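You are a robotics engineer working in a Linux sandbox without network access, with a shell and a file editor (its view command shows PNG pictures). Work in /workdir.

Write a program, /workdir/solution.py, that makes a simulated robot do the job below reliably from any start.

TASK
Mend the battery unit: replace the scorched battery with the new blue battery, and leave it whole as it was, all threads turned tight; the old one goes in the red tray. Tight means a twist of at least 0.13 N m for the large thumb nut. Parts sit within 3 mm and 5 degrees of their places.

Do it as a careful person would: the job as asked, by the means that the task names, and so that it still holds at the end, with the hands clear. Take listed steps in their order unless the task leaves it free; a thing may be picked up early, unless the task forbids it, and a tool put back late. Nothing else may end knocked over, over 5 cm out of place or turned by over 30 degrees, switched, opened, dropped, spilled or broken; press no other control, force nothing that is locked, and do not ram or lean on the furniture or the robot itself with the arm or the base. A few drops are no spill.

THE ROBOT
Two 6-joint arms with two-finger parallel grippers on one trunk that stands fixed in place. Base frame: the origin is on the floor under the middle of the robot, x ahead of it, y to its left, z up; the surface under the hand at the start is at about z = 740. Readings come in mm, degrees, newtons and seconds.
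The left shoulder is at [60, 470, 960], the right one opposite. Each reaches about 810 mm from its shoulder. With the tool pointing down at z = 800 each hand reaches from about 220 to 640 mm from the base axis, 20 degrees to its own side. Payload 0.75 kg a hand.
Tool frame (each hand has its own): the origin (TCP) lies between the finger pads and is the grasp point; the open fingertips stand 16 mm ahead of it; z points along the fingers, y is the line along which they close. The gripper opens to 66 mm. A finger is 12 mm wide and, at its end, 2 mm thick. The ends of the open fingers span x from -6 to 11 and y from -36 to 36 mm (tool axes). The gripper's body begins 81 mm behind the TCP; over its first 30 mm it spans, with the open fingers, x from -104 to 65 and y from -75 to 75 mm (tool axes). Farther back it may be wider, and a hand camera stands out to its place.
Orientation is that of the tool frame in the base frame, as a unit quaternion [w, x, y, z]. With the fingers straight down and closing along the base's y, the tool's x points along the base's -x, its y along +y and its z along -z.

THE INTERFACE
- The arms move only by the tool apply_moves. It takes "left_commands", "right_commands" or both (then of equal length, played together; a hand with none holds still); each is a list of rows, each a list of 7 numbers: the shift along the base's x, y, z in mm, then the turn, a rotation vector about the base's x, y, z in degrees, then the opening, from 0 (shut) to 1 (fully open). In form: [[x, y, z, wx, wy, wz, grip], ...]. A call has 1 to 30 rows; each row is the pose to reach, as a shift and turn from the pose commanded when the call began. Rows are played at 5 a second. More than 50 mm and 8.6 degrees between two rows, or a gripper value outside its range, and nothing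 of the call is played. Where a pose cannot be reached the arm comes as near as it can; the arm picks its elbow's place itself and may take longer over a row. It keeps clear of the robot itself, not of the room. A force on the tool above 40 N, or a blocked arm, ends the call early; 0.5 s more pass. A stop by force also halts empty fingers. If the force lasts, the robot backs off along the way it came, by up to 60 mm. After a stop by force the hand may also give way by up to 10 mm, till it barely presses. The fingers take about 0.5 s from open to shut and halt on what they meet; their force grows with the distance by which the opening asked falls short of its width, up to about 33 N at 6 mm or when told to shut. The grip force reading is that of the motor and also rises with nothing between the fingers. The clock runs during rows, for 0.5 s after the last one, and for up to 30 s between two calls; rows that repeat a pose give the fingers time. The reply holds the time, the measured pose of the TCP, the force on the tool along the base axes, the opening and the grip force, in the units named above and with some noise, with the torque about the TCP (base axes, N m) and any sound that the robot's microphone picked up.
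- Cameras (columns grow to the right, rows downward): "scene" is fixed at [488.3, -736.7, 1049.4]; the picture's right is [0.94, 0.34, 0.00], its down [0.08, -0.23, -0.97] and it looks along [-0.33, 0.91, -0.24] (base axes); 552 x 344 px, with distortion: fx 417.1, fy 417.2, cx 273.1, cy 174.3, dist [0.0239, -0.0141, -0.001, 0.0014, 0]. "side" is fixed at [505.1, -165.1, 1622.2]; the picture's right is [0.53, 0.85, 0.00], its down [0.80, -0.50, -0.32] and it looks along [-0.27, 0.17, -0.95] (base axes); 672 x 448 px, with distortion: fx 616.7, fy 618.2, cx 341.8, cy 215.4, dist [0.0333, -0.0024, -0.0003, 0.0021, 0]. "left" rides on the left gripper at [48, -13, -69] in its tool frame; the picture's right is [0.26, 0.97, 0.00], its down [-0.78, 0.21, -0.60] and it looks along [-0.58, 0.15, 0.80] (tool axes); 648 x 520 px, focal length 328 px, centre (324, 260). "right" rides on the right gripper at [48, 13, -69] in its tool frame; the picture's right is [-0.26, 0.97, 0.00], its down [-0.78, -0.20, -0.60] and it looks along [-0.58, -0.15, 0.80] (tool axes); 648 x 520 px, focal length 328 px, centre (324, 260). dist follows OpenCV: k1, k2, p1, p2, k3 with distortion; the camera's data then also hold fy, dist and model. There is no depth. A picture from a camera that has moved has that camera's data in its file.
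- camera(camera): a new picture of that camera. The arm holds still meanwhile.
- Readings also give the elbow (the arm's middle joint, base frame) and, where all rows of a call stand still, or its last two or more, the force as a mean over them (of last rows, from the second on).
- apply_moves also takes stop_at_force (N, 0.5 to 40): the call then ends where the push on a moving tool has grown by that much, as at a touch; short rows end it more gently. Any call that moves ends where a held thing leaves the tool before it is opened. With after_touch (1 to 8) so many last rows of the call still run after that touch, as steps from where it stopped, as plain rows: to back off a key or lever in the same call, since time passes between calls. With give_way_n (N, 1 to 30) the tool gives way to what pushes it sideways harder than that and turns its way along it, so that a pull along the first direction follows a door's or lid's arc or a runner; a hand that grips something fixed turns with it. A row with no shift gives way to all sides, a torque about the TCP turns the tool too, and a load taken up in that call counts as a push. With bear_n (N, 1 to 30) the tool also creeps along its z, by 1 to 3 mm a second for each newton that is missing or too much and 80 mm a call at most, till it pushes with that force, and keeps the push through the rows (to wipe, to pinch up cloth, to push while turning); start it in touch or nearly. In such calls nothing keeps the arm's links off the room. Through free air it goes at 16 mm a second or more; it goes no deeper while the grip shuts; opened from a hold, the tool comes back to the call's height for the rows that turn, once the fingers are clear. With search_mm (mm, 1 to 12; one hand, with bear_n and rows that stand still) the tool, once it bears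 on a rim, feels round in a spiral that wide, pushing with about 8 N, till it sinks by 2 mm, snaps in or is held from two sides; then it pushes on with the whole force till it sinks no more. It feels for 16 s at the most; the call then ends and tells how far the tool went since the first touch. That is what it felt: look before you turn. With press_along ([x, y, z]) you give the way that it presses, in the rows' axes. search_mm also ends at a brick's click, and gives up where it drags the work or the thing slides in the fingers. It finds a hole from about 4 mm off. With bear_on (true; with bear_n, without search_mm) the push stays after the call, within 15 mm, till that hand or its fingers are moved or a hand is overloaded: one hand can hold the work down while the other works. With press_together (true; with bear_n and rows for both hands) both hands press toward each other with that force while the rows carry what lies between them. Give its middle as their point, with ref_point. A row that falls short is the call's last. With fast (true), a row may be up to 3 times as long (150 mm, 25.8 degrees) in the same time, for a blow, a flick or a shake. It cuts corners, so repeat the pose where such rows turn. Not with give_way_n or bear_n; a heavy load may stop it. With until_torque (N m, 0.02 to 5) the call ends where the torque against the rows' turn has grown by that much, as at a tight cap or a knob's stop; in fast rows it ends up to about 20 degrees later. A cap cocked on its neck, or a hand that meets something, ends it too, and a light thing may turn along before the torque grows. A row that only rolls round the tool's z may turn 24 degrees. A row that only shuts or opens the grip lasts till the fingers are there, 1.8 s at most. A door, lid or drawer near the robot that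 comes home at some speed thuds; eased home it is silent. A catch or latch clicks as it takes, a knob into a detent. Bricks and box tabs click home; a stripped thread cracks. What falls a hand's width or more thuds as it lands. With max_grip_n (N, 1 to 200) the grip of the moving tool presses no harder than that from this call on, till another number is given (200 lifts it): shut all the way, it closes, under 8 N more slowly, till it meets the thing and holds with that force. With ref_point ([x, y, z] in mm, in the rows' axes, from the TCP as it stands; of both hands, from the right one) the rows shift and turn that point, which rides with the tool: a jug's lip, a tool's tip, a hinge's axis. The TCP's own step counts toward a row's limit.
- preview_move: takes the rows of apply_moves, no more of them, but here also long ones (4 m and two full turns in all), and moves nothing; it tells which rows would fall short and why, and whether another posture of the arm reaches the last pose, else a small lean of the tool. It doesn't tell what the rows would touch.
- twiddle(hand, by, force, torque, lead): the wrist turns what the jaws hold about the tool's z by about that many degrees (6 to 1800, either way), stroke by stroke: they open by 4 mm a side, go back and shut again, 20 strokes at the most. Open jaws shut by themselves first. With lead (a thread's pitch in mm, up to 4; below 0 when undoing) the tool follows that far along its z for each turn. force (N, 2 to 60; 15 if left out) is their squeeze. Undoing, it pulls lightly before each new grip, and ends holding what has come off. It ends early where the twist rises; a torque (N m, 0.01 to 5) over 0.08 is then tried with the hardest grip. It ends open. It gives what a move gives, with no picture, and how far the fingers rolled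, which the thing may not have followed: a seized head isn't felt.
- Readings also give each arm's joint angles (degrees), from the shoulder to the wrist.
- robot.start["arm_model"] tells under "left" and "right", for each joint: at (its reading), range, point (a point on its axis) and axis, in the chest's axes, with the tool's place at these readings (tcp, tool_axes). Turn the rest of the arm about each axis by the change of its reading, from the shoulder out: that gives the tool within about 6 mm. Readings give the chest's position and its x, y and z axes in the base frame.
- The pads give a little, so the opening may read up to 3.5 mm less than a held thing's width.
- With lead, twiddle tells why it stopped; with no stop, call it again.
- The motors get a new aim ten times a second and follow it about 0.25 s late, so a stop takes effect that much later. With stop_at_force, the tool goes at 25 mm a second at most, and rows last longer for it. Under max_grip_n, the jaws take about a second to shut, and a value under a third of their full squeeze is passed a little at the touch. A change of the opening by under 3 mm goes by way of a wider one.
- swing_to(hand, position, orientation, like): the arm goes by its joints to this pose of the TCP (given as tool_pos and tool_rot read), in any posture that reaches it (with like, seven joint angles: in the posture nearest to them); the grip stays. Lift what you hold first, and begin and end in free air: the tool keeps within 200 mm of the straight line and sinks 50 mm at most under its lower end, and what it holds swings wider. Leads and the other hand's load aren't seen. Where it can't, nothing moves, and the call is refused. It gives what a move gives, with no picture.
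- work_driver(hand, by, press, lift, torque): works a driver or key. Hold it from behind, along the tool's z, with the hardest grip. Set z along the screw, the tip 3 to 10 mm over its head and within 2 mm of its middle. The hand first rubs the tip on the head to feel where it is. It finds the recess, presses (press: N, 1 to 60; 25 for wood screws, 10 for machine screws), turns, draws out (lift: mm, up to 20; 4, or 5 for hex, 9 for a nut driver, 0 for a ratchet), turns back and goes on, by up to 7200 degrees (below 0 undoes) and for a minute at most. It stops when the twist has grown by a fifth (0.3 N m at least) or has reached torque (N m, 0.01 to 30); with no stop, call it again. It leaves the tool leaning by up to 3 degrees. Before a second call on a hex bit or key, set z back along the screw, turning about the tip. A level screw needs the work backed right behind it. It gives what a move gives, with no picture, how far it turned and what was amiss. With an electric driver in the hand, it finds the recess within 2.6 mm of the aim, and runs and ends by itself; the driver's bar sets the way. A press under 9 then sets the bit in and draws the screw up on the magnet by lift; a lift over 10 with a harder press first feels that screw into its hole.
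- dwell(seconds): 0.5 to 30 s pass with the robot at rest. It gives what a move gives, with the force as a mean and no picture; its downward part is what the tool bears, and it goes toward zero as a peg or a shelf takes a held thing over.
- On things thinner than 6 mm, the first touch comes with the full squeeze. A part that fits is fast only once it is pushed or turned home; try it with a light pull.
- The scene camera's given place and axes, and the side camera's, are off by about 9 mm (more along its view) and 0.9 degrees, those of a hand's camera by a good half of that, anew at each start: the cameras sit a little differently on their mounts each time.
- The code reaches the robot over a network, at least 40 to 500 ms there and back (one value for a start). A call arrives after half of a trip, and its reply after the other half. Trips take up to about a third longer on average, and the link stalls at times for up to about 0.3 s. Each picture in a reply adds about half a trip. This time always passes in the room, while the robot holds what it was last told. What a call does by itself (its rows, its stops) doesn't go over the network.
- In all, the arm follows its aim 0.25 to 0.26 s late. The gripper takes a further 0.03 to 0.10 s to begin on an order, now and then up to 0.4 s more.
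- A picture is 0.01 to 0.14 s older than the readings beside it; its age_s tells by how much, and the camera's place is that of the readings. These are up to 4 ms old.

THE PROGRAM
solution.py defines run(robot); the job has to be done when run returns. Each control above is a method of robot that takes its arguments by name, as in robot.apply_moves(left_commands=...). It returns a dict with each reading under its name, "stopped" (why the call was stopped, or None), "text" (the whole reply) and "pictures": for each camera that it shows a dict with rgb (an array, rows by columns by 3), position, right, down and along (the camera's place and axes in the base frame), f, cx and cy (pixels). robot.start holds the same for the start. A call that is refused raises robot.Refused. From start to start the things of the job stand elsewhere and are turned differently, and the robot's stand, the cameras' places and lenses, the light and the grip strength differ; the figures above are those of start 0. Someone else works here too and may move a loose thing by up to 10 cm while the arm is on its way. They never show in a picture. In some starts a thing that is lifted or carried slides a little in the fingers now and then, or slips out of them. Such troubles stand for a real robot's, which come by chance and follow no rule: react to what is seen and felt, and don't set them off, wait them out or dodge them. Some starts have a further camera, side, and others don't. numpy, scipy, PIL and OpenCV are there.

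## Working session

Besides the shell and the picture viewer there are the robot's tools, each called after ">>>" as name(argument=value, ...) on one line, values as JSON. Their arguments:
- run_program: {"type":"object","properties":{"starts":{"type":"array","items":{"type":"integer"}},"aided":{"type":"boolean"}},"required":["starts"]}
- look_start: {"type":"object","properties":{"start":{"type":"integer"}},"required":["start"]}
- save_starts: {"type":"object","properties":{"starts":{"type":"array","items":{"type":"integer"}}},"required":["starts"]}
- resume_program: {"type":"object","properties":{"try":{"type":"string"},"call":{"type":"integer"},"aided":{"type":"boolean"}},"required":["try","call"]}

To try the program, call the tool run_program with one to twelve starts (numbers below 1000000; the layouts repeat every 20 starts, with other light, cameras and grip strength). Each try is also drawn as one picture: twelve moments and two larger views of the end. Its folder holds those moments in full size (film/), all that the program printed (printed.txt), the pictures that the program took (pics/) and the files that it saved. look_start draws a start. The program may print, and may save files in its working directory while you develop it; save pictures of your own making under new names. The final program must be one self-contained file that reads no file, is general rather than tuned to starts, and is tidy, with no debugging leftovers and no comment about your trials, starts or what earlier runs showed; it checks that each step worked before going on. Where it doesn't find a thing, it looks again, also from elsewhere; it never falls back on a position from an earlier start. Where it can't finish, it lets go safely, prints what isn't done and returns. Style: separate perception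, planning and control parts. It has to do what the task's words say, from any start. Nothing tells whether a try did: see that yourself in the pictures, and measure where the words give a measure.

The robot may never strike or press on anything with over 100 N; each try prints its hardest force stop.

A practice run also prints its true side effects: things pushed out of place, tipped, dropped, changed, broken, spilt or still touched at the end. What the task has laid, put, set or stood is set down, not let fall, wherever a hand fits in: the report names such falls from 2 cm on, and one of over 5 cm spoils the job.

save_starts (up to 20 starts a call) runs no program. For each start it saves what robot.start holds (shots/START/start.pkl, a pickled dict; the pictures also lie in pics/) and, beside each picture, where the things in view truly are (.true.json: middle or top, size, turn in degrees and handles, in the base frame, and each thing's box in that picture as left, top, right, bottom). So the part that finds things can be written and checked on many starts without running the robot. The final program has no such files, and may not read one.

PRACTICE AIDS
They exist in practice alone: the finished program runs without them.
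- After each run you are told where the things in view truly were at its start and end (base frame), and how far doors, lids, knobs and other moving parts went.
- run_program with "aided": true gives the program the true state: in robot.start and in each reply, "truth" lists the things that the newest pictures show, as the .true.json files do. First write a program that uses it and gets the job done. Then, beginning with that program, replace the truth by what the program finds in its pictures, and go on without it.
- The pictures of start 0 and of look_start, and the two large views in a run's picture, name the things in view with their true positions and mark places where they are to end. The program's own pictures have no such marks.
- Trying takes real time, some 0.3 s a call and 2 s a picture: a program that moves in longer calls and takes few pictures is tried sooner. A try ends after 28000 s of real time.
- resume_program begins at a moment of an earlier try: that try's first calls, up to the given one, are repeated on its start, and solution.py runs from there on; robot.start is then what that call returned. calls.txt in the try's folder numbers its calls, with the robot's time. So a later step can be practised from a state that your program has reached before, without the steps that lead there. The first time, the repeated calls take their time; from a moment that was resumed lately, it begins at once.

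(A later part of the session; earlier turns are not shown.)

```bash
cd /workdir; cat src/h_plan.py src/k_arm.py
```

```text
# ======================================================================================
# Planning: which hand takes a part how, and where it sets it down
# ======================================================================================

Grip = namedtuple("Grip", "width opening poses")    # poses: of the tool, in the part's frame
Goals = namedtuple("Goals", "poses costs")          # poses that a part may end in
Move = namedtuple("Move", "cost arm grasp goal")


def turned(p, yaws):
    return np.array([p @ level_pose(0, 0, 0, yaw) for yaw in yaws])


class Planner:
    """Costs are in mm of detour that would be worth making to avoid something."""

    RELAY, STRETCHED, BLOCKED = 250.0, 500.0, 2000.0
    CLEARANCE = 9.0

    def __init__(self, scene, bench, arms):
        self.scene, self.bench, self.arms = scene, bench, arms

    def grip(self, part):
        """A battery is taken near one end, where the finger passes the stud."""
        if part is self.scene.nut:
            return Grip(22.4, 44.0, [hand_pose((0, 0, 13), yaw) for yaw in range(0, 360, 45)])
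        if part is self.scene.bar:
            return Grip(27.4, 42.0, [hand_pose((0, 0, 12.5), yaw) @ pose((-3, 0, 0)) for yaw in (-90, 90)])
        height, opening = (TIP_Z, 46.0) if part.mounted else (13.0, 49.0)
        return Grip(36.3, opening, [hand_pose((0, 0, height), yaw) @ pose((-19, 0, 0)) for yaw in (0, 180)])

    def _fingertips(self, part):
        y = self.grip(part).opening / 2 + TIP_THICKNESS
        return np.array([(x, side * y, TIP_Z) for x in TIP_X for side in (-1, 1)])

    def _cost(self, arm, part, tools):
        """How ill each of these tool poses suits the arm when it works on the part."""
        def placed(points):
            return np.einsum("nij,pj->npi", tools[:, :3, :3], points) + tools[:, None, :3, 3]

        spare, roll = arm.spare_reach(tools), np.abs(arm.roll_at(tools))
        corners, tips = placed(HAND_CORNERS), placed(self._fingertips(part))
        on_platform = ((corners[..., 0] < PLATFORM_FRONT + 15) & (corners[..., 2] < PLATFORM_TOP + 15)).any(1)
        blocked = (BENCH + self.scene.tops(tips, 2.0, skip=part) > tips[..., 2] + 5).any(1)
        cost = (2 * np.maximum(50 - spare, 0) + self.STRETCHED * (spare < 20) + self.BLOCKED * (blocked | (spare < 2))
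                + 0.5 * np.maximum(roll - 120, 0) + 20 * self.bench.cluttered(corners).sum(1))
        return np.where((spare < -15) | (roll > 163) | on_platform, np.inf, cost)

    def seat(self, part):
        poses = turned(self.scene.seat(part), range(0, 360, 90 if part is self.scene.nut else 180))
        return Goals(poses, np.zeros(len(poses)))

    def tray(self):
        """In the middle of the tray, and lengthwise if the arm can."""
        yaws = np.arange(0, 360, 15)
        middle = self.scene.tray.pose @ pose((0, 0, TRAY_WALL - TRAY_HALF[2] + BATTERY_HALF[2]))
        return Goals(turned(middle, yaws), 0.5 * np.abs(wrap(yaws, 180)))

    def _footprints(self, part, poses):
        """Points under the part, and under the fingers that open beside it, for each pose."""
        body = plan_grid((0, 0), part.half, part.half[:2].min() - 0.01, 0.0).reshape(-1, 3)
        ends = part.half * [(x, y, 0) for x in (-1, 1) for y in (-1, 1)]
        points = np.concatenate([body, ends] + [carry(grasp, self._fingertips(part)) for grasp in self.grip(part).poses[:4]])
        return np.einsum("nij,pj->npi", poses[:, :3, :3], points) + poses[:, None, :3, 3]

    def room(self, part, poses):
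        return self.bench.room(self._footprints(part, poses), skip=part).min(1)

    def parking(self, part, onward):
        """Free places on the bench from which some hand can take the part on to its goals."""
        scene = self.scene
        places = plan_grid(scene.case.pose[:2, 3], (220, 340), 10.0, BENCH + part.half[2]).reshape(-1, 3)
        places = places[self.bench.room(places, skip=part) > part.half[:2].min() + 8]
        yaws = yaw_of(part.pose) + np.arange(0, 360, 90 if part is scene.nut else 30)
        poses = np.tile(turned(np.eye(4), yaws), (len(places), 1, 1))
        poses[:, :3, 3] = np.repeat(places, len(yaws), 0)
        room = self.room(part, poses)
        poses, room = poses[room > 8], room[room > 8]
        costs = 0.4 * np.linalg.norm(poses[:, :2, 3] - scene.case.pose[:2, 3], axis=1) + 4 * np.maximum(26 - room, 0)
        if part in (scene.nut, scene.bar):    # leave free what both hands reach
            tools = np.tile(hand_pose((0, 0, 0)), (*self._footprints(part, poses).shape[:2], 1, 1))
            tools[..., :3, 3] = self._footprints(part, poses)
            costs += 500 * np.all([arm.spare_reach(tools) > 20 for arm in self.arms], 0).mean(1)
        costs += np.min([self._cost(arm, part, poses @ grasp)
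                         + (self._cost(arm, part, onward.poses @ grasp) + onward.costs).min()
                         for arm in self.arms for grasp in self.grip(part).poses[::len(self.grip(part).poses) // 2]], 0)
        return Goals(poses[np.isfinite(costs)], costs[np.isfinite(costs)])

    def choose(self, part, goals):
        """The best way to bring the part to one of the goals; its cost is infinite if there is none."""
        if part.holder:
            ways = [(part.holder, inverse(part.in_hand), 0.0)]
        else:
            ways = [(arm, grasp, self._cost(arm, part, (part.pose @ grasp)[None])[0])
                    for arm in self.arms for grasp in self.grip(part).poses]
        best = Move(np.inf, None, None, None)
        for arm, grasp, first in ways:
            if first < best.cost and len(goals.poses):
                tools = goals.poses @ grasp
                rolling = np.abs(arm.roll_at(tools) - arm.roll_at(part.pose @ grasp))
                costs = first + goals.costs + self._cost(arm, part, tools) + 0.15 * rolling
                if costs.min() < best.cost:
                    best = Move(costs.min(), arm, grasp, goals.poses[costs.argmin()])
        return best

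    def next_move(self, part, goals):
        """The first move toward the goals, and whether it only hands the part on by way of the bench."""
        direct = self.choose(part, goals)
        if direct.cost > self.RELAY:
            relay = self.choose(part, self.parking(part, goals))
            if relay.cost + self.RELAY < direct.cost:
                return relay, True
        return direct, False

    def route(self, part, goal):
        """Tool poses that carry the held part to above the goal, no higher than need be."""
        start, radius = part.pose, length(part.half[:2])
        places = np.linspace(start[:2, 3], goal[:2, 3], int(length(goal[:2, 3] - start[:2, 3]) / 22) + 2)
        tops = np.maximum(self.scene.tops(places, radius + 22, skip=part), 2 * TRAY_HALF[2])
        tops = np.where(self.bench.cluttered(places) > 0.2, np.maximum(tops, STUD_TOP), tops)
        if abs(wrap(yaw_of(goal) - yaw_of(start))) > 30:
            tops[0] = max(tops[0], STUD_TOP)
        heights = BENCH + tops + self.CLEARANCE + part.half[2]
        poses = [raised(start, heights[0] - start[2, 3])]
        poses += [pose((*place, z), goal[:3, :3]) for place, z in zip(places, heights)]
        return [p @ inverse(part.in_hand) for p in poses]

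    def viewpoints(self, arm, wide):
        """High places on the arm's own side; from each the camera sees a strip across the bench."""
        side = np.sign(arm.kinematics.shoulder[1])
        places = ((260, 340), (380, 340), (500, 300)) if wide else ((230, 140), (330, 140), (430, 140))
        return [arm.within_reach(hand_pose((x, side * y, BENCH + 350)), 30) for x, y in places]

    def resting_place(self, arm):
        return 300.0, 330.0 * np.sign(arm.kinematics.shoulder[1]), BENCH + 260


# ======================================================================================
# Control: the arms
# ======================================================================================

class Kinematics:
    """The six moving joints of one arm."""

    def __init__(self, start, side):
        model = start["arm_model"][side]
        chest = pose(start["chest position"], np.array(start["chest axes"], float).T)
        self.moving = [i for i, (low, high) in enumerate(model["range"]) if high > low]
        self.home = np.array(model["at"], float)[self.moving]
        self.limits = np.array(model["range"], float)[self.moving]
        self.points = carry(chest, np.array(model["point"])[self.moving])
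        self.axes = unit(np.array(model["axis"])[self.moving] @ chest[:3, :3].T)
        self.tool = chest @ pose(model["tcp"], Rotation.from_matrix(np.array(model["tool_axes"]).T).as_matrix())
        self.shoulder = self.points[1]
        self.span = length(self.points[2] - self.points[1]) + length(self.points[4] - self.points[2])
        self.hand_length = length(self.tool[:3, 3] - self.points[4])

    def forward(self, joints):
        """The tool's pose, and its motion per degree of each joint."""
        link, axes, points = np.eye(4), [], []
        for axis, point, angle in zip(self.axes, self.points, joints - self.home):
            axes.append(link[:3, :3] @ axis)
            points.append(carry(link, point))
            rotation = turn(axis * angle)
            link = link @ pose(point - rotation @ point, rotation)
        tool = link @ self.tool
        axes = np.array(axes)
        return tool, np.r_[np.radians(np.cross(axes, tool[:3, 3] - points)).T, axes.T]

    def solve(self, tool, joints):
        """Joint angles near the given ones for the tool's pose, or as near it as they get."""
        scale = np.array([1, 1, 1, 3, 3, 3.0])
        for _ in range(40):
            reached, jacobian = self.forward(joints)
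            a = jacobian * scale[:, None]
            step = np.linalg.solve(a.T @ a + 0.02 * np.eye(6), a.T @ (motion(reached, tool) * scale))
            joints = joints + step * min(1.0, 15 / max(np.abs(step).max(), 1e-9))
            joints[2] = max(joints[2], 8.0)
            if np.abs(step).max() < 0.005:
                break
        return joints


class Rig:
    """The link to the robot; keeps the newest readings."""

    def __init__(self, robot):
        self.robot, self.readings = robot, robot.start

    def call(self, control, **arguments):
        reply = getattr(self.robot, control)(**arguments)
        if "left_tool_pos" in reply:
            self.readings = reply
        return reply


class Arm:
    """One arm.  Each joint sags and trails its aim by its friction, so the aim is led by that much."""

    TRAIL = np.array([0.11, 0.88, 0.22, 0.09, 0.09, 0.05])
    SAG = np.array([0.0, -1.5, -0.45, 0.0, 0.0, 0.0])
    SCATTER = np.array([0.08, 0.12, 0.14, 0.08, 0.1, 0.1])
    MOUNTS = {"left": pose((48.5, -12.5, -67.9), turn((-31.2, -23.95, 72.45))),
              "right": pose((48.5, 12.5, -70.3), turn((-25.75, -33.35, 100.82)))}

    def __init__(self, rig, side):
        self.rig, self.side = rig, side
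        self.kinematics = Kinematics(rig.robot.start, side)
        self.mount = self.MOUNTS[side]    # the camera in the tool frame
        self.error = np.zeros(15)         # of the readings, as the Registration has it
        self.sag = self.SAG.copy()
        self.lead = -np.sign(self.SAG) * self.TRAIL
        self.aim = self.joints + self.sag + self.lead
        self.grip = 1.0

    def reading(self, name):
        return self.rig.readings[f"{self.side}_{name}"]

    @property
    def joints(self):
        return np.array(self.reading("joint angles"), float)[self.kinematics.moving]

    @property
    def gap(self):
        return float(self.reading("finger_gap"))

    @property
    def place(self):
        return np.array(self.reading("tool_pos"), float)

    def true_pose(self, joints, place):
        """The tool's pose that goes with these readings."""
        offsets, foot, passing = np.split(self.error, (6, 9))
        forward = self.kinematics.forward
        return moved(pose(place - forward(joints)[0][:3, 3] + foot) @ forward(joints + offsets)[0], passing)

    @property
    def tool(self):
        return self.true_pose(self.joints, self.place)

    @property
    def roll_sense(self):
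        """+1 where the last joint turns the tool anticlockwise, seen from above."""
        return np.sign(self.kinematics.forward(self.joints)[1][5, 5])

    @property
    def roll_angle(self):
        return self.roll_sense * self.joints[5]

    @property
    def roll_trail(self):
        """How far the last joint's aim lies ahead of it, anticlockwise."""
        return self.roll_sense * (self.aim - self.joints)[5]

    def _stretch(self, tools):
        """From the shoulder to the wrist, for any number of tool poses."""
        k = self.kinematics
        return tools[..., :3, 3] - self.error[6:9] - k.hand_length * tools[..., :3, 2] - k.shoulder

    def spare_reach(self, tools):
        """How much farther the arm could stretch."""
        return self.kinematics.span - np.linalg.norm(self._stretch(tools), axis=-1)

    def roll_at(self, tools):
        """About the roll_angle that goes with tool poses that point down."""
        stretch = self._stretch(tools)
        facing = np.arctan2(-tools[..., 1, 0], -tools[..., 0, 0])
        return wrap(np.degrees(facing - np.arctan2(stretch[..., 1], stretch[..., 0])))

    def within_reach(self, tool, spare=12.0):
        """The pose, drawn level toward the shoulder as far as need be."""
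        stretch = self._stretch(tool)
        excess = length(stretch[:2]) - np.sqrt((self.kinematics.span - spare) ** 2 - stretch[2] ** 2)
        return pose((*(-max(excess, 0.0) * unit(stretch[:2])), 0.0)) @ tool

    def _play(self, aims, **options):
        """Send joint aims as rows; returns why a call was stopped, or None."""
        slack = self.aim - self.joints - self.lead
        for first in range(0, len(aims), 30):
            origin, part = self.kinematics.forward(self.aim)[0], aims[first:first + 30]
            rows = [[*motion(origin, self.kinematics.forward(aim)[0]).tolist(), self.grip] for aim in part]
            stopped = self.rig.call("apply_moves", **{f"{self.side}_commands": rows}, **options)["stopped"]
            self.aim = part[-1]
            if stopped:
                self.aim, self.lead = self.joints + self.sag, np.zeros(6)
                return stopped
        self.lead = np.clip(self.aim - self.joints - slack, -self.TRAIL, self.TRAIL)
        return None

    def _led(self, path):
        """Aims that make the joints follow the path, and each joint's lead at its end."""
        aims, lead, before = [], self.lead, self.joints
        for joints in path:
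            change = joints - before
            going = np.abs(change) > 0.06
            lead = np.where(going, np.sign(change) * self.TRAIL, lead)
            before = np.where(going, joints, before)
            aims.append(before + self.sag + lead)
        return aims, lead

    def posture(self, target):
        """Joint angles with which the tool truly has the target pose."""
        k, start = self.kinematics, self.joints + self.error[:6]
        joints = k.solve(moved(k.forward(start)[0], motion(self.tool, target)), start) - self.error[:6]
        joints[5] = wrap(joints[5])
        return joints

    def _path(self, targets, stride):
        """Joint angles along straight lines through the targets, slowing down at the end."""
        k, start, path = self.kinematics, self.joints, []
        for target in targets:
            end = self.posture(target)
            first, last = k.forward(start)[0][:3, 3], k.forward(end)[0][:3, 3]
            count = int(max(length(last - first) / stride, np.abs(end - start)[3:].max() / 6)) + 1
            finish = (0.5, 0.15, 0.0) if target is targets[-1] else (0.0,)
            for share in np.r_[np.arange(1, count), count - np.array(finish)] / count:
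                between = start + share * (end - start)
                path.append(k.solve(pose(first + share * (last - first), k.forward(between)[0][:3, :3]), between))
            start = end
        return path

    def swing(self, position):
        """Go to a pose in free air by the robot's own means, which makes the commanded pose known."""
        self.rig.call("swing_to", hand=self.side, position=list(map(float, position)),
                      orientation=[0.0, 0.0, 1.0, 0.0], like=self.reading("joint angles"))
        self.aim = self.kinematics.solve(hand_pose(position), self.joints)
        self.lead = np.clip(self.aim - self.joints - self.sag, -self.TRAIL, self.TRAIL)

    def travel(self, *targets, stride=25.0, wait=3, touching=False):
        """Move in straight lines; returns why the move was stopped, or None."""
        start = self.joints
        aims, lead = self._led(self._path(targets, stride))
        stopped = self._play(aims + aims[-1:] * wait)
        if not stopped:
            went = np.abs(self.joints - start) > 0.4
            self.lead = np.where(went, lead, self.lead)
            if wait >= 3 and not touching:
                self.sag += 0.25 * went * np.clip(self.aim - self.joints - self.lead - self.sag, -1, 1)
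        return stopped

    def _trim(self, miss, tolerance):
        """The change of those joints that are worth moving for this miss."""
        jacobian = self.kinematics.forward(self.joints)[1] / tolerance[:, None]
        miss, best, change = miss / tolerance, np.inf, np.zeros(6)
        for bits in range(1, 64):
            choice = np.flatnonzero([bits >> j & 1 for j in range(6)])
            columns = jacobian[:, choice]
            step = np.linalg.solve(columns.T @ columns + 0.5 * np.eye(len(choice)), columns.T @ miss)
            cost = (np.sum((miss - columns @ step) ** 2) + 0.5 * step @ step
                    + np.sum((columns * self.SCATTER[choice]) ** 2))
            if cost < best:
                best, change = cost, np.zeros(6)
                change[choice] = step
        return change

    def settle(self, target, tolerance, tries=8):
        """Close in on the target in steps that fall a little short."""
        tolerance = np.array(tolerance, float)
        for _ in range(tries):
            miss = motion(self.tool, target)
            if np.abs(miss / tolerance).max() < 1:
                return True
            start, change = self.joints, self._trim(miss, tolerance)
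            way = np.sign(change)
            pulling = way * np.maximum(self.lead * way, 0.8 * self.TRAIL) + 0.7 * change
            resting = np.clip(self.lead, -0.7 * self.TRAIL, 0.7 * self.TRAIL)
            self._play([self.aim - self.lead + np.where(way != 0, pulling, resting)] * 5)
            self.lead = np.where((self.joints - start) * way > 0.15, way * self.TRAIL, self.lead)
        return np.abs(motion(self.tool, target) / tolerance).max() < 1

    def set_grip(self, opening, **options):
        self.grip = float(np.clip(opening, 0.0, 1.0))
        return self._play([self.aim], **options)

    def roll(self, angle, stride=22.0, wait=1, **options):
        """Turn the last joint alone, anticlockwise seen from above."""
        count = int(abs(angle) / stride) + 1
        step = np.eye(6)[5] * self.roll_sense * angle / count
        return self._play([self.aim + step * min(n + 1, count) for n in range(count + wait)], **options)

    def _bearing(self, shift):
        """The aim with which the tool would rest this far from where it is held now."""
        k = self.kinematics
        return k.solve(pose(shift) @ k.forward(self.joints)[0], self.joints) + self.sag

    def bear(self, depth):
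        """Let the arm go slack but for a downward push; it gives about a newton per mm."""
        return self._play([self._bearing((0, 0, -depth))] * 3)

    def pull(self, height):
        """Pull straight up with the big joints alone, so that a thing that stays isn't dragged aside."""
        lifting = self.kinematics.forward(self.joints)[1][2] * (0, 1, 1, 0, 0, 0)
        change = height * lifting / (lifting @ lifting) + np.sign(lifting) * self.TRAIL
        return self._play([self.joints + self.sag + share * change for share in (0.5, 0.75, 1, 1, 1)])
```

```bash
cd /workdir; cat src/l_skills.py src/n_job.py
```

```text
# ======================================================================================
# Control: looking, picking up, setting down and fitting in
# ======================================================================================

class Trouble(Exception):
    """A step did not work out."""


class Hands:
    """What the two hands can do.  One works at a time while the other rests out of its way."""

    SAFE_HEIGHT = BENCH + 135
    # Where to try when a part catches: along the tool's x and y, and a twist.  The camera tells x least well.
    ASIDE = ((0, 0, 0), (1.5, 0, 0.7), (-1.5, 0, -0.7), (0, 1.2, -0.4), (0, -1.2, 0.4))

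    def __init__(self, rig, arms, scene, bench, planner):
        self.rig, self.arms, self.scene, self.bench, self.planner = rig, arms, scene, bench, planner
        self.resting, self.calibrated = set(), set()
        self.surveyed = False
        self.touched = False    # the case may have been pushed since the last picture

    # ---- moving

    def check_hold(self, arm):
        part = self.scene.held(arm)
        if part and arm.gap < self.planner.grip(part).width - 11:
            part.lose()
            raise Trouble(f"the {part.name} has slipped out of the fingers")

    def press(self, arm, *targets, stride=2.0, wait=3, touching=True):
        """A slow move that may end in touch; returns why it was stopped, or None."""
        self.touched |= touching and outside(self.scene.case.pose, targets[-1][:3, 3], CASE_HALF) < 40
        stopped = arm.travel(*targets, stride=stride, wait=wait, touching=touching)
        if stopped:
            note('stopped', stopped[:150], arm.gap)  #dbg
            arm.set_grip(arm.grip)
        self.check_hold(arm)
        return stopped

    def move(self, arm, *targets, stride=25.0, wait=3):
        """A move through free air."""
        stopped = self.press(arm, *targets, stride=stride, wait=wait, touching=False)
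        if stopped:
            raise Trouble(f"the {arm.side} arm was stopped ({stopped})")

    def _rise(self, arm):
        """The poses by which the hand gets straight up to the safe height."""
        tool = arm.tool
        if tool[2, 3] > self.SAFE_HEIGHT - 10:
            return []
        clear = raised(tool, max(BENCH + 85 - tool[2, 3], 0))
        return [clear, arm.within_reach(raised(tool, self.SAFE_HEIGHT - tool[2, 3]))]

    def rest(self, arm):
        if arm not in self.resting:
            place = self.planner.resting_place(arm)
            if self._rise(arm):
                self.move(arm, *self._rise(arm), hand_pose(place), wait=0)
            arm.swing(place)
            self.resting.add(arm)

    def use(self, arm):
        for other in self.arms:
            if other is not arm:
                self.rest(other)
        self.resting.discard(arm)

    def approach(self, arm, target):
        """Bring the empty hand over the top of everything to a pose above the work."""
        self.use(arm)
        over = arm.within_reach(raised(target, max(self.SAFE_HEIGHT - target[2, 3], 0)))
        self.move(arm, *self._rise(arm), over, arm.within_reach(target, 5))

    def open(self, arm, gap):
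        arm.set_grip(gap / FULL_GAP)

    # ---- looking

    def picture(self, arm):
        if self.touched:
            self.scene.registration.loosen_case(1.5, 1.0)
            self.touched = False
        self.scene.registration.follow(arm)
        return Sight(View(self.rig.call("camera", camera=arm.side)["pictures"][arm.side]), arm)

    def look(self, arm, part):
        """A picture in which the part is found; whatever the hand holds is followed as well."""
        scene, sight = self.scene, self.picture(arm)
        note('look', arm.side, part.name, 'call', len(self.rig.robot.log) - 1)  #dbg
        self.check_hold(arm)
        if scene.held(arm):
            scene.track_held(sight)
        if part is not scene.case:
            scene.track(sight, scene.case)
        if not part.holder and not scene.find(sight, part):
            if part is scene.case:
                self.surveyed = False
            else:
                part.lose()
            raise Trouble(f"the {part.name} isn't where it was")
        return sight

    def _calibrate(self, arm, sights):
        mount, fit = max((calibrate_mount(sight.view, arm.mount, arm.gap) for sight in sights),
                         key=lambda result: result[1].support)
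        note('mount', arm.side, round(fit.support, 2), offset(arm.mount, mount))  #dbg
        if fit.support > 0.5:
            arm.mount = mount
            self.calibrated.add(arm)

    def survey(self):
        """Look over the bench from high up, find every part that isn't known, and map the free places."""
        scene, sights, self.surveyed = self.scene, [], False
        for wide in (False, True):
            for arm in self.arms:
                self.rest(arm)
                self.use(arm)
                self.open(arm, FULL_GAP)
                own = []
                for viewpoint in self.planner.viewpoints(arm, wide):
                    self.move(arm, viewpoint, stride=35)
                    own.append(self.picture(arm))
                if arm not in self.calibrated:
                    self._calibrate(arm, own)
                self.surveyed |= any([scene.find(sight, scene.case) for sight in own])
                sights += own
            if self.surveyed:
                self.bench.draw(sights)
                if all([part.known or scene.locate(sights, part) for part in scene.parts]):
                    return self.bench.mark_clutter()
        missing = [part for part in scene.parts if not part.known] or [scene.case]
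        raise Trouble(f"the {missing[0].name} is nowhere to be seen")

    def seek(self, arm, part):
        """Look for a part around the place where it was last; tells whether it was found."""
        for height, yaw in ((130, 0), (130, 180), (210, 0)):
            tool = hand_pose(part.pose[:3, 3] * (1, 1, 0) + (0, 0, BENCH + height), yaw) @ pose((-15, 0, 0))
            if abs(arm.roll_at(tool)) < 160:
                self.approach(arm, tool)
                sight = self.picture(arm)
                self.scene.find(sight, self.scene.case)
                if self.scene.locate([sight], part):
                    return True
        return False

    # ---- picking up and setting down

    def aim_at(self, arm, part, grasp, heights):
        """Come down toward a grasp, looking at each height."""
        scene = self.scene
        for height in heights:
            self.move(arm, arm.within_reach(raised(part.pose @ grasp, height), 5), stride=12)
            self.look(arm, scene.case if part.mounted else part)

    def close_on(self, arm, part, grasp):
        """Go the last way down, and shut the fingers on the part."""
        target = part.pose @ grasp
        self.press(arm, target, stride=5)
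        arm.settle(target, (1, 1, 1.5, 1.2, 1.2, 3 if part is self.scene.nut else 1), 4)
        note('at', part.name, motion(target, arm.tool))  #dbg
        if part is self.scene.old and part.mounted:    # only its upper half stands out of the pocket
            arm.bear(3)
        arm.set_grip(0, max_grip_n=200)
        if abs(arm.gap - self.planner.grip(part).width) > 4.5:
            raise Trouble(f"the fingers have missed the {part.name}")

    def pick(self, arm, part, grasp):
        scene, planned = self.scene, part.pose
        arm.grip = self.planner.grip(part).opening / FULL_GAP
        self.approach(arm, raised(planned @ grasp, 55))
        self.look(arm, scene.case if part.mounted else part)
        change = offset(planned, part.pose)
        if length(change[:2]) > 25 or abs(change[5]) > 15:
            raise Trouble(f"the {part.name} has been moved")
        self.aim_at(arm, part, grasp, (20,))
        self.close_on(arm, part, grasp)
        part.attach(arm)
        self.lift(arm)

    def lift(self, arm):
        """Draw the held part straight up, clear of what it sat in, and see how it is held."""
        part = self.scene.held(arm)
        self.press(arm, raised(arm.tool, 15), stride=3)
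        self.move(arm, self.planner.route(part, part.pose)[0], stride=6)
        self.look(arm, part)
        note('in hand', part.in_hand[:3, 3], part.in_hand[:2, 2] * 57.3, arm.gap)  #dbg

    def carry_to(self, arm, goal):
        self.move(arm, *self.planner.route(self.scene.held(arm), goal))

    def let_go(self, arm):
        self.open(arm, arm.gap + 12)
        self.move(arm, raised(arm.tool, 35), stride=8)

    def set_down(self, arm, goal):
        """Lower the held part until it stands, and let go."""
        part = self.scene.held(arm)
        target = goal @ inverse(part.in_hand)
        self.move(arm, raised(target, 10), stride=8)
        self.press(arm, raised(target, -5), stride=3)
        height = part.pose[2, 3] - goal[2, 3]
        note('down', part.name, height)  #dbg
        if height > 7:
            raise Trouble(f"something is in the way of the {part.name}")
        part.put(level_pose(*part.pose[:2, 3], goal[2, 3], yaw_of(part.pose)))
        self.let_go(arm)
        self.look(arm, part)

    def park(self, arm, onward):
        """Set the held part down on a free place of the bench."""
        part = self.scene.held(arm)
        for _ in range(4):
            move = self.planner.choose(part, self.planner.parking(part, onward))
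            if move.goal is None:
                break
            note('park', part.name, move.goal[:3, 3] - self.scene.case.pose[:3, 3], yaw_of(move.goal), move.cost)  #dbg
            self.carry_to(arm, move.goal)
            self.bench.recheck(self.look(arm, part))
            if self.planner.room(part, move.goal[None])[0] > 4:
                return self.set_down(arm, move.goal)
        raise Trouble(f"there is no free place for the {part.name}")

    def lay_in_tray(self, arm):
        part = self.scene.held(arm)
        for _ in range(4):
            move = self.planner.choose(part, self.planner.tray())
            if move.goal is None:
                break
            self.carry_to(arm, move.goal)
            before = self.scene.tray.pose
            self.look(arm, self.scene.tray)
            change = self.scene.tray.pose[:3, 3] - before[:3, 3]
            if length(change) < 15:
                return self.set_down(arm, pose(change) @ move.goal)
        raise Trouble("cannot get over the tray")

    # ---- fitting in

    def over_seat(self, part, yaw, height, aside=(0, 0, 0)):
        """The tool's pose with which the held part stands so high over its seat."""
        x, y, twist = aside
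        return self.scene.seat(part) @ level_pose(0, 0, height, yaw + twist) @ inverse(part.in_hand) @ pose((x, y, 0))

    def _height(self, part):
        return self.scene.off_seat(part, part.pose)[0][2]

    def _hover(self, arm, yaw, height, aside=(0, 0, 0)):
        spin = 5.0 if self.scene.held(arm) is self.scene.nut else 0.35
        arm.settle(self.over_seat(self.scene.held(arm), yaw, height, aside), (0.4, 0.4, 2.5, 0.8, 0.8, spin), 4)
        self.check_hold(arm)

    def line_up(self, arm, yaw, entry, aside=(0, 0, 0)):
        """Hold the part just above the height at which it would first touch, and right over its seat."""
        part, scene = self.scene.held(arm), self.scene
        self.carry_to(arm, scene.seat(part) @ level_pose(0, 0, 0, yaw))
        before = scene.case.pose
        self.look(arm, scene.case)
        if length(scene.case.pose[:2, 3] - before[:2, 3]) > 15:
            raise Trouble("the unit has been moved")
        if not part.sits_well:
            raise Trouble(f"the {part.name} hangs askew in the fingers")
        self.move(arm, self.over_seat(part, yaw, entry + 6), stride=5)
        for _ in range(3):
            self._hover(arm, yaw, entry + 5)
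            self.look(arm, scene.case)
            miss = motion(arm.tool, self.over_seat(part, yaw, entry + 5))
            note('line up', miss)  #dbg
            if length(miss[:2]) < 1.5 and (abs(miss[5]) < 1 or part is scene.nut):
                break
        self._hover(arm, yaw, entry + 4, aside)

    def _pass(self, arm, yaw, entry):
        """Lower the part past a rim at this height; where it catches, lift it and try a little aside.
        Tells whether it passed."""
        part = self.scene.held(arm)
        for aside in self.ASIDE:
            if any(aside):
                self.press(arm, self.over_seat(part, yaw, entry + 4, aside))
                self._hover(arm, yaw, entry + 3, aside)
            self.press(arm, self.over_seat(part, yaw, entry - 6, aside))
            note('pass', entry, aside, self.scene.off_seat(part, part.pose))  #dbg
            if self._height(part) < entry - 2.5:
                return True
        return False

    def fit_in(self, arm, goal):
        """Put the held battery into its pocket, or the bar onto the stud and the pins."""
        part, scene = self.scene.held(arm), self.scene
        yaw = 180.0 * round(yaw_of(inverse(scene.seat(part)) @ goal) / 180)
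        foot = scene.seat(part)[2, 3] - part.half[2] - BENCH
        entries = [top - foot for top in ((STUD_TOP, PIN_TOP) if part is scene.bar else (DECK,))]
        for _ in range(3):
            self.line_up(arm, yaw, entries[0])
            if all(self._pass(arm, yaw, entry) for entry in entries):
                tips_below = TIP_Z - part.in_hand[2, 3]
                home = 0.0 if part is scene.bar else max(tips_below, 0.0)    # the fingertips meet the deck first
                self.press(arm, self.over_seat(part, yaw, home - 4), stride=3)
                note('home', home, scene.off_seat(part, part.pose))  #dbg
                part.put(scene.seat(part), mounted=True)
                self.let_go(arm)
                return self.confirm_seated(arm, part)
            self.press(arm, raised(arm.tool, entries[0] + 8 - self._height(part)), stride=3)
        raise Trouble(f"the {part.name} doesn't go into its place")

    def confirm_seated(self, arm, part):
        scene = self.scene
        seen = scene.fit(self.look(arm, scene.case), part, part.pose, scene.HELD)
        note('seated', seen is not None and scene.off_seat(part, seen))  #dbg
        if seen is None or not scene.seated(part, seen):
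            part.lose()
            raise Trouble(f"the {part.name} isn't seated")


# ======================================================================================
# The job
# ======================================================================================

class Job:
    """The steps.  Each starts from wherever the parts are, so it can be taken up again after a mishap."""

    ATTEMPTS = 6

    def __init__(self, robot):
        rig = Rig(robot)
        self.troubles = (Trouble, robot.Refused)
        self.arms = [Arm(rig, side) for side in ("left", "right")]
        self.scene = Scene(self.arms)
        bench = BenchMap(self.scene)
        self.planner = Planner(self.scene, bench, self.arms)
        self.hands = Hands(rig, self.arms, self.scene, bench, self.planner)
        self.turner = NutTurner(self.hands)
        self.steps = [("look over the bench", self.find_again),
                      ("take off the thumb nut", self.take_off_nut),
                      ("take off the clamp bar", lambda: self.set_aside(self.scene.bar)),
                      ("lay the scorched battery in the tray", self.discard_old),
                      ("put in the new battery", lambda: self.mount(self.scene.new)),
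                      ("put on the clamp bar", lambda: self.mount(self.scene.bar)),
                      ("put on the thumb nut", self.put_on_nut),
                      ("turn the thumb nut tight", self.tighten)]

    def fetch(self, part, goals):
        """Get the part into a hand that reaches one of the goals, handing it on by the bench if need be."""
        for _ in range(3):
            move, relayed = self.planner.next_move(part, goals)
            if move.arm is None:
                break
            note('fetch', part.name, move.arm.side, relayed, round(move.cost), 'roll', move.arm.roll_at(part.pose @ move.grasp).round())  #dbg
            if not part.holder:
                self.hands.pick(move.arm, part, move.grasp)
            if not relayed:
                return move
            self.hands.park(move.arm, goals)
        raise Trouble(f"no hand can bring the {part.name} to its place")

    def set_aside(self, part):
        if part.mounted or part.perched:
            move = self.planner.choose(part, self.planner.parking(part, self.planner.seat(part)))
            if move.arm is None:
                raise Trouble(f"no hand can set the {part.name} aside")
            self.hands.pick(move.arm, part, move.grasp)
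        if part.holder:
            self.hands.park(part.holder, self.planner.seat(part))

    def take_off_nut(self):
        if self.scene.nut.mounted:
            self.turner.unscrew()
        self.set_aside(self.scene.nut)

    def discard_old(self):
        old = self.scene.old
        if not self.scene.in_tray(old):
            self.hands.lay_in_tray(self.fetch(old, self.planner.tray()).arm)
        if not self.scene.in_tray(old):
            raise Trouble("the scorched battery isn't in the tray")

    def mount(self, part):
        if not part.mounted:
            move = self.fetch(part, self.planner.seat(part))
            self.hands.fit_in(move.arm, move.goal)

    def put_on_nut(self):
        nut = self.scene.nut
        if not nut.mounted:
            self.turner.start(self.fetch(nut, self.planner.seat(nut)).arm)

    def tighten(self):
        self.put_on_nut()
        print(f"The thumb nut is tight at about {self.turner.tighten():.2f} N m.")

    def free_hands(self):
        """Set down what is held, and let go of whatever else is between the fingers."""
        for arm in self.arms:
            part = self.scene.held(arm)
            if part:
                self.hands.lift(arm)
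                self.hands.park(arm, self.planner.tray() if part is self.scene.old else self.planner.seat(part))
            elif arm.grip == 0:
                self.hands.open(arm, max(arm.gap + 12, 42))

    def find_again(self):
        hands = self.hands
        for part in self.scene.parts:
            if hands.surveyed and not part.known and part.pose is not None:
                hands.seek(max(self.arms, key=lambda arm: arm.spare_reach(hand_pose(part.pose[:3, 3]))), part)
        if not (hands.surveyed and all(part.known for part in self.scene.parts)):
            hands.survey()

    def attempt(self, name, step):
        for attempt in range(self.ATTEMPTS):
            try:
                note('==', name, attempt, 'call', len(self.hands.rig.robot.log) - 1, 't', self.hands.rig.readings['time_s']); snapshot(self)  #dbg
                if attempt:
                    self.free_hands()
                    self.find_again()
                step()
                return True
            except self.troubles as trouble:
                print(f"Trying to {name}: {trouble}.")
        return False

    def finish(self):
        try:
            self.free_hands()
            for arm in self.arms:
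                self.hands.rest(arm)
        except self.troubles as trouble:
            print(f"Could not draw the hands back: {trouble}.")

    def do(self):
        left = [name for name, _ in self.steps]
        for name, step in self.steps:
            if not self.attempt(name, step):
                break
            left.remove(name)
        self.finish()
        print("Not done: " + "; ".join(left) + "." if left else "The battery unit is mended.")


def run(robot):
    Job(robot).do()
```

```bash
cd /workdir; cat src/m_thread.py; cat tests/debug.py tests/s3.py; cat tools/ed.py tools/build.py tools/sh.sh tools/crop.py tools/slips.py tools/dev.py
```

```text
class NutTurner:
    """Turns the thumb nut in strokes of the wrist's last joint, with a look before each new grip."""

    SWEEP = 165.0                  # the joint goes this far to either side
    FREE = THREAD_LENGTH - 0.5     # height above its seat at which the nut rests loose on the stud
    STIFFNESS = 0.17               # N m for each degree by which it trails its aim
    FRICTION = 0.07                # N m that the joint itself takes
    SNUG, FAIR, TIGHT = 0.07, 0.17, 0.25

    def __init__(self, hands):
        self.hands, self.scene, self.nut = hands, hands.scene, hands.scene.nut
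        self.thread_left = 0.0     # the nut surely has this far to go to its seat

    def _arm(self):
        return max(self.hands.arms, key=lambda arm: arm.spare_reach(hand_pose(self.nut.pose[:3, 3])))

    def _tool(self, arm, roll, height):
        """The tool so high over the nut's middle, with the last joint at this angle."""
        place = self.nut.pose[:3, 3] + (0, 0, height)
        return hand_pose(place, roll - arm.roll_at(hand_pose(place)))

    def _come_over(self, arm, roll):
        arm.grip = self.hands.planner.grip(self.nut).opening / FULL_GAP
        self.hands.approach(arm, self._tool(arm, 0.9 * roll, 65))
        self.hands.look(arm, self.scene.case)
        self.hands.move(arm, self._tool(arm, 0.9 * roll, 28), stride=12)
        arm.roll(roll - arm.roll_angle)

    def _upright(self, arm, height):
        return hand_pose(self.nut.pose[:3, 3] + (0, 0, height), yaw_of(arm.tool) + 180)

    def _rise(self, arm):
        """How high the nut stands above its seat."""
        rise = self.scene.measure_nut(self.hands.look(arm, self.scene.case))
        note('rise', rise)  #dbg
        if rise is None:
            self.nut.lose()
            self.nut.mounted = False
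            raise Trouble("the thumb nut isn't on the stud")
        return rise

    def _grip(self, arm):
        """Take hold of the nut and bear on it lightly; returns how the last joint trails in free air."""
        target = self._upright(arm, 13.5)
        self.hands.press(arm, target, stride=5)
        arm.settle(target, (1.2, 1, 2, 1.2, 1.2, 5), 4)
        note('grip', motion(target, arm.tool)[:3])  #dbg
        slack = arm.roll_trail
        arm.set_grip(0, max_grip_n=200)
        if abs(arm.gap - self.hands.planner.grip(self.nut).width) > 4.5:
            raise Trouble("the fingers have missed the thumb nut")
        arm.bear(2)
        return slack

    def _draw_back(self, arm, roll):
        """Let go, and turn the hand back above the nut."""
        self.hands.open(arm, self.hands.planner.grip(self.nut).opening)
        self.hands.move(arm, self._upright(arm, 26), stride=8, wait=1)
        arm.roll(roll - arm.roll_angle)

    def _comes_off(self, arm):
        """Pull lightly on the gripped nut; tells whether it leaves the unit."""
        before = arm.tool[2, 3]
        arm.pull(7.0)
        note('pull', arm.tool[2, 3] - before)  #dbg
        if arm.tool[2, 3] - before > 3:
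            self.scene.track(self.hands.picture(arm), self.scene.case)
            note('pull seen', arm.tool[2, 3] - before)  #dbg
            if arm.tool[2, 3] - before > 3:
                return True
        arm.bear(1)
        return False

    def unscrew(self):
        """Ends with the nut in the hand."""
        arm = self._arm()
        self._come_over(arm, -self.SWEEP)
        undone = self._rise(arm)
        for _ in range(14):
            self._grip(arm)
            start = arm.roll_angle
            arm.roll(self.SWEEP - start)
            undone += THREAD_PITCH * (arm.roll_angle - start) / 360
            over = arm.tool[2, 3] - self.scene.seat(self.nut)[2, 3] - self.FREE
            if undone > THREAD_LENGTH - 0.1 and self._comes_off(arm):
                self.nut.put(level_pose(*arm.tool[:2, 3], arm.tool[2, 3] - over))
                self.nut.attach(arm)
                return self.hands.lift(arm)
            self._draw_back(arm, -self.SWEEP)
            undone = max(undone, self._rise(arm) - 0.3)
        raise Trouble("the thumb nut doesn't come off")

    def start(self, arm):
        """Set the held nut on the stud and give it its first turn."""
        hands, nut = self.hands, self.nut
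        entry = STUD_TOP + BENCH - (self.scene.seat(nut)[2, 3] - NUT_HALF_HEIGHT)
        for aside in hands.ASIDE:
            tool = self.scene.seat(nut) @ inverse(nut.in_hand)
            yaw = self.SWEEP - 8 - arm.roll_at(tool)
            hands.line_up(arm, yaw, entry, aside)
            hands.press(arm, hands.over_seat(nut, yaw, self.FREE - 3.5, aside))
            arm.bear(4)
            note('on stud', self.scene.off_seat(nut, nut.pose)[0])  #dbg
            arm.roll(-self.SWEEP - arm.roll_angle)
            hands.check_hold(arm)
            if not self._comes_off(arm):
                self.thread_left = THREAD_LENGTH - THREAD_PITCH
                nut.put(raised(self.scene.seat(nut), self.thread_left), mounted=True)
                return self._draw_back(arm, self.SWEEP)
            hands.lift(arm)
        raise Trouble("the thumb nut doesn't take the thread")

    def _feel_home(self, arm, slack):
        """Turn on in short steps to the end of the stroke; returns the twist once the nut is tight.
        The twist has to show both in the torque and in how far the last joint trails.  Fingers that
        slip over the flutes for long at a fair twist can give no more."""
        last, best, slipping = 0.0, 0.0, 0.0
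        while arm.roll_angle > 10 - self.SWEEP:
            step = 6.0 if last > self.SNUG or best > self.FAIR else 15.0
            if arm.roll(-step, wait=1):
                if best > self.FAIR:
                    return best
                raise Trouble("the wrist was stopped while it turned the thumb nut")
            now = min(self.STIFFNESS * (slack - arm.roll_trail) - self.FRICTION, arm.reading("ft_torque")[2])
            note('twist %.0f %.2f' % (arm.roll_angle, now), arm.reading('ft_torque')[2], arm.gap) if now > 0.06 or last > 0.06 else 0  #dbg
            last, best = now, max(best, (now + last) / 2)
            slipping += step * (best > self.FAIR)
            if best > self.TIGHT or now > 1.5 * self.TIGHT or slipping > 60:
                arm.roll(now / self.STIFFNESS)
                return max(best, now)
        return None

    def tighten(self):
        """Run the nut down and turn it tight; returns the twist."""
        arm = self._arm()
        if length(arm.tool[:3, 3] - self.nut.pose[:3, 3]) > 40 or arm.roll_angle < self.SWEEP - 10:
            self._come_over(arm, self.SWEEP)
        for _ in range(16):
            far = min(self.thread_left, self._rise(arm) - 1.2) > 1.3
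            self.thread_left -= THREAD_PITCH
            slack = self._grip(arm)
            if far:
                arm.roll(-self.SWEEP - arm.roll_angle)
            else:
                twist = self._feel_home(arm, slack)
                if twist:
                    self._draw_back(arm, arm.roll_angle)
                    if self._rise(arm) < 2.5:
                        return twist
                    raise Trouble("the thumb nut is stuck above the bar")
            self._draw_back(arm, self.SWEEP)
        raise Trouble("the thumb nut doesn't come tight")
import pickle,builtins
NOTES=[]
def _fmt(a):
    if isinstance(a,(float,np.floating)): return '%.2f'%a
    if isinstance(a,tuple): return '('+' '.join(map(_fmt,a))+')'
    return str(a)
def note(*a): NOTES.append(' '.join(map(_fmt,a)))
def print(*a): note('!!',*a); builtins.print(*a)
_PK=('rest','known','mounted','perched','in_hand','sits_well'); _AK=('mount','error','sag','lead','aim','grip')
def snapshot(job):
    r=job.hands.rig.robot; h=job.hands
    S=dict(start={k:v for k,v in getattr(job,'first',r.start).items() if k!='pictures'},arms=[{k:getattr(a,k) for k in _AK} for a in job.arms],
        parts=[({k:getattr(p,k) for k in _PK},p.holder and p.holder.side) for p in job.scene.parts],bare=h.bench.bare,clutter=h.bench.clutter,
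        resting=[a.side for a in h.resting],calibrated=[a.side for a in h.calibrated],surveyed=h.surveyed,cov=job.scene.registration.covariance)
    pickle.dump(S,open('snap_%d.pkl'%(len(r.log)-1),'wb'))
def restore(robot,f):
    S=pickle.load(open(f,'rb')); now=robot.start; robot.start=S['start']; job=Job(robot); job.first=S['start']; h=job.hands; h.rig.readings=now
    A={a.side:a for a in job.arms}
    for a,d in zip(job.arms,S['arms']): a.__dict__.update(d)
    for p,(d,s) in zip(job.scene.parts,S['parts']): p.__dict__.update(d); p.holder=A.get(s)
    h.bench.bare,h.bench.clutter,h.surveyed=S['bare'],S['clutter'],S['surveyed']; h.resting={A[s] for s in S['resting']}; h.calibrated={A[s] for s in S['calibrated']}
    job.scene.registration.covariance=S['cov']; job.scene.registration.looked_from={a:a.tool for a in job.arms}
    return job
def truth(h,name):
    for n,k,r in reversed(h.rig.robot.log):
        for t in r.get('truth') or []:
            if name in t['name'] and 'centre' in t: return t
def run(robot):
    job=restore(robot,'/workdir/runs/028_start8/snap_220.pkl'); h=job.hands; sc=job.scene; part=sc.nut
    old=Arm.set_grip
    def sg(self,opening,**o):
        if 'max_grip_n' in o: o['max_grip_n']=6
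        return old(self,opening,**o)
    Arm.set_grip=sg
    try:
        move=job.fetch(part,job.planner.seat(part)); h.line_up(move.arm,0,7)
    except Trouble as t: print(t)
    arm=job.arms[1]; h.open(arm,44); h.move(arm,raised(arm.tool,60)); h.picture(arm); print(truth(h,'nut'))
def sub(f,a,b):
    f='/workdir/src/'+f if '/' not in f else f
    s=open(f).read(); assert s.count(a)==1,(f,a,s.count(a)); open(f,'w').write(s.replace(a,b))
def between(f,a,b,new):
    f='/workdir/src/'+f if '/' not in f else f
    s=open(f).read(); assert s.count(a)==1,(f,a,s.count(a)); i=s.index(a); j=s.index(b,i) if b else len(s); open(f,'w').write(s[:i]+new+s[j:])
"""build.py [test file]: solution.py = src + debug helpers (+ test);  build.py final: src alone, without #dbg"""
import sys,glob,re
s=''.join(open(f).read() for f in sorted(glob.glob('/workdir/src/*.py')))
if sys.argv[1:]==['final']:
    s=''.join(l for l in s.splitlines(True) if '#dbg' not in l)
else:
    s+='\n\n'+open('/workdir/tests/debug.py').read()
    if sys.argv[1:]: s+='\n\n'+open(sys.argv[1]).read()
    s+='''

_run=run
def run(robot):
    import sys; sys.path.insert(0,'/workdir/tools')
    from rec import Rec
    np.set_printoptions(precision=2,suppress=True,linewidth=200)
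    r=Rec(robot)
    try: _run(r)
    finally: r.save(); open('notes.txt','w').write('\\n'.join(NOTES)+'\\n')
'''
open('/workdir/solution.py','w').write(s)
#!/bin/bash
# sh.sh run [pattern]: short notes
grep -v "^    fit\|^look\|candidate\|^grip\|^mount\|nut z" /workdir/runs/$1/notes.txt | cut -c1-170 | awk '{ if ($1=="rise"||$1=="twist") {printf "%s;", $0; n=1} else {if(n)print ""; n=0; print} }' | sed 's/;rise/;/g; s/;twist/;/g'
"""crop.py run name call...: crops about the true place of a thing (by the stated camera)"""
from dev import *
L,P=load_run('../runs/'+sys.argv[1]); name=sys.argv[2]; ims=[]
want=list(map(int,sys.argv[3:]))
for i,c,p,l,t in P:
    if want and i not in want: continue
    T=[x for x in t or [] if name in x['name'] and 'centre' in x]
    if not T: continue
    d=np.array(T[0]['centre'])-p['position']; z=d@p['along']; u=p['f']*(d@p['right'])/z+p['cx']; v=p['f']*(d@p['down'])/z+p['cy']
    r=int(p['f']*(max(T[0]['size'])*0.7+22)/z); im=cv2.copyMakeBorder(cv2.imread(p['file']),300,300,300,300,0)
    if not(0<u<648 and 0<v<520): continue
    cr=cv2.resize(im[int(v)+300-r:int(v)+300+r,int(u)+300-r:int(u)+300+r],(300,300),interpolation=cv2.INTER_CUBIC)
    cv2.putText(cr,'%d z%d t%d'%(i,z,T[0].get('tilt',0)),(5,20),0,0.6,(0,160,0),2); ims.append(cr)
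mont(ims[:20],'../view/a.jpg',5,1)
"""slips.py run...: the calls around each slip and the true state after it"""
import pickle,sys,numpy as np
for run in sys.argv[1:]:
    L=pickle.load(open('/workdir/runs/'+run+'/log.pkl','rb'))
    for i,(n,k,r) in enumerate(L):
        if r.get('stopped') and ('left the tool' in r['stopped'] or 'force' in r['stopped']):
            side='left' if 'left hand' in r['stopped'] else 'right'
            j=i
            while j>0 and not (L[j][1].get('max_grip_n')): j-=1
            print('##',run,i,r['stopped'][:70],'| gripped at call',j,'t',L[j][2].get('time_s'),'pos',L[j][2].get(side+'_tool_pos'),'| stop t',r['time_s'],'pos',r[side+'_tool_pos'])
            for m in range(j+1,i+1):
                if L[m][0]!='camera': print('     ',m,len(L[m][1].get(side+'_commands',[])),L[m][2]['time_s'],L[m][2][side+'_tool_pos'],L[m][2][side+'_finger_gap'])
            before={}
            for m in range(i,0,-1):
                if L[m][0]=='camera':
                    before={(t['name']):t for t in L[m][2].get('truth') or [] if 'centre' in t}; break
            for m in range(i,min(i+12,len(L))):
                if L[m][0]=='camera':
                    for t in L[m][2].get('truth') or []:
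                        if 'centre' in t and any(w in t['name'] for w in('battery','nut','clamp','tray')) and (t.get('tilt') or t['name'] in before and np.abs(np.array(before[t['name']]['centre'])-t['centre']).max()>3): print('   ->',m,t['name'],t['centre'],t['yaw'],'tilt',t.get('tilt'))
                    break
import sys,glob,json,pickle,os
sys.path.insert(0,'/workdir/tools')
import numpy as np, cv2
np.set_printoptions(precision=2,suppress=True,linewidth=220)
from mont import mont
def load_src(g):
    for f in sorted(glob.glob('/workdir/src/*.py')): exec(compile(open(f).read(),f,'exec'),g)
def load_run(run):
    """list of (call number, camera name, picture dict, latest readings, truth)"""
    L=pickle.load(open(run+'/log.pkl','rb'))
    F=[f for f in sorted(glob.glob(run+'/pics/*.png'),key=lambda f:int(os.path.basename(f).split('_')[0])) if not os.path.basename(f).startswith('000_')]
    out=[];last=L[0][2];k=0
    for i,(n,kw,r) in enumerate(L):
        if 'left_tool_pos' in r: last=r
        if i and r.get('pictures'):
            for c,p in r['pictures'].items():
                p=dict(p); assert F[k].endswith(c+'.png'),(F[k],c); p['rgb']=cv2.imread(F[k])[...,::-1]; p['file']=F[k]; k+=1
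                out.append((i,c,p,last,r.get('truth')))
    return L,out
class FakeRobot:
    class Refused(Exception): pass
    def __init__(s,start): s.start=start; s.log=[0]
def replay(g,run):
    """job, and sights of all pictures of a run (arm error zero, mounts from the last snapshot)"""
    L,P=load_run(run); job=g['Job'](FakeRobot(L[0][2])); A={a.side:a for a in job.arms}
    F=sorted(glob.glob(run+'/snap_*.pkl'),key=lambda f:int(f.split('_')[-1][:-4]))
    if F:
        for a,d in zip(job.arms,pickle.load(open(F[-1],'rb'))['arms']): a.mount=d['mount']
    S={}
    for i,c,p,last,t in P:
        job.hands.rig.readings=last; S[i]=g['Sight'](g['View'](p),A[c]); S[i].file=p['file']; S[i].truth=t
    return job,S,L
def overlay(g,job,sight,parts,im=None):
    im=cv2.imread(sight.file) if im is None else im
    for part in parts:
        o=job.scene._outline(sight,job.scene._placed(part,part.pose))
        for x,y in sight.view.project(g['carry'](g['inverse'](sight.camera),o.points)):
            if 0<=x<2000 and 0<=y<2000: cv2.circle(im,(int(x*16),int(y*16)),12,(0,255,0),-1,cv2.LINE_AA,4)
    return im
```

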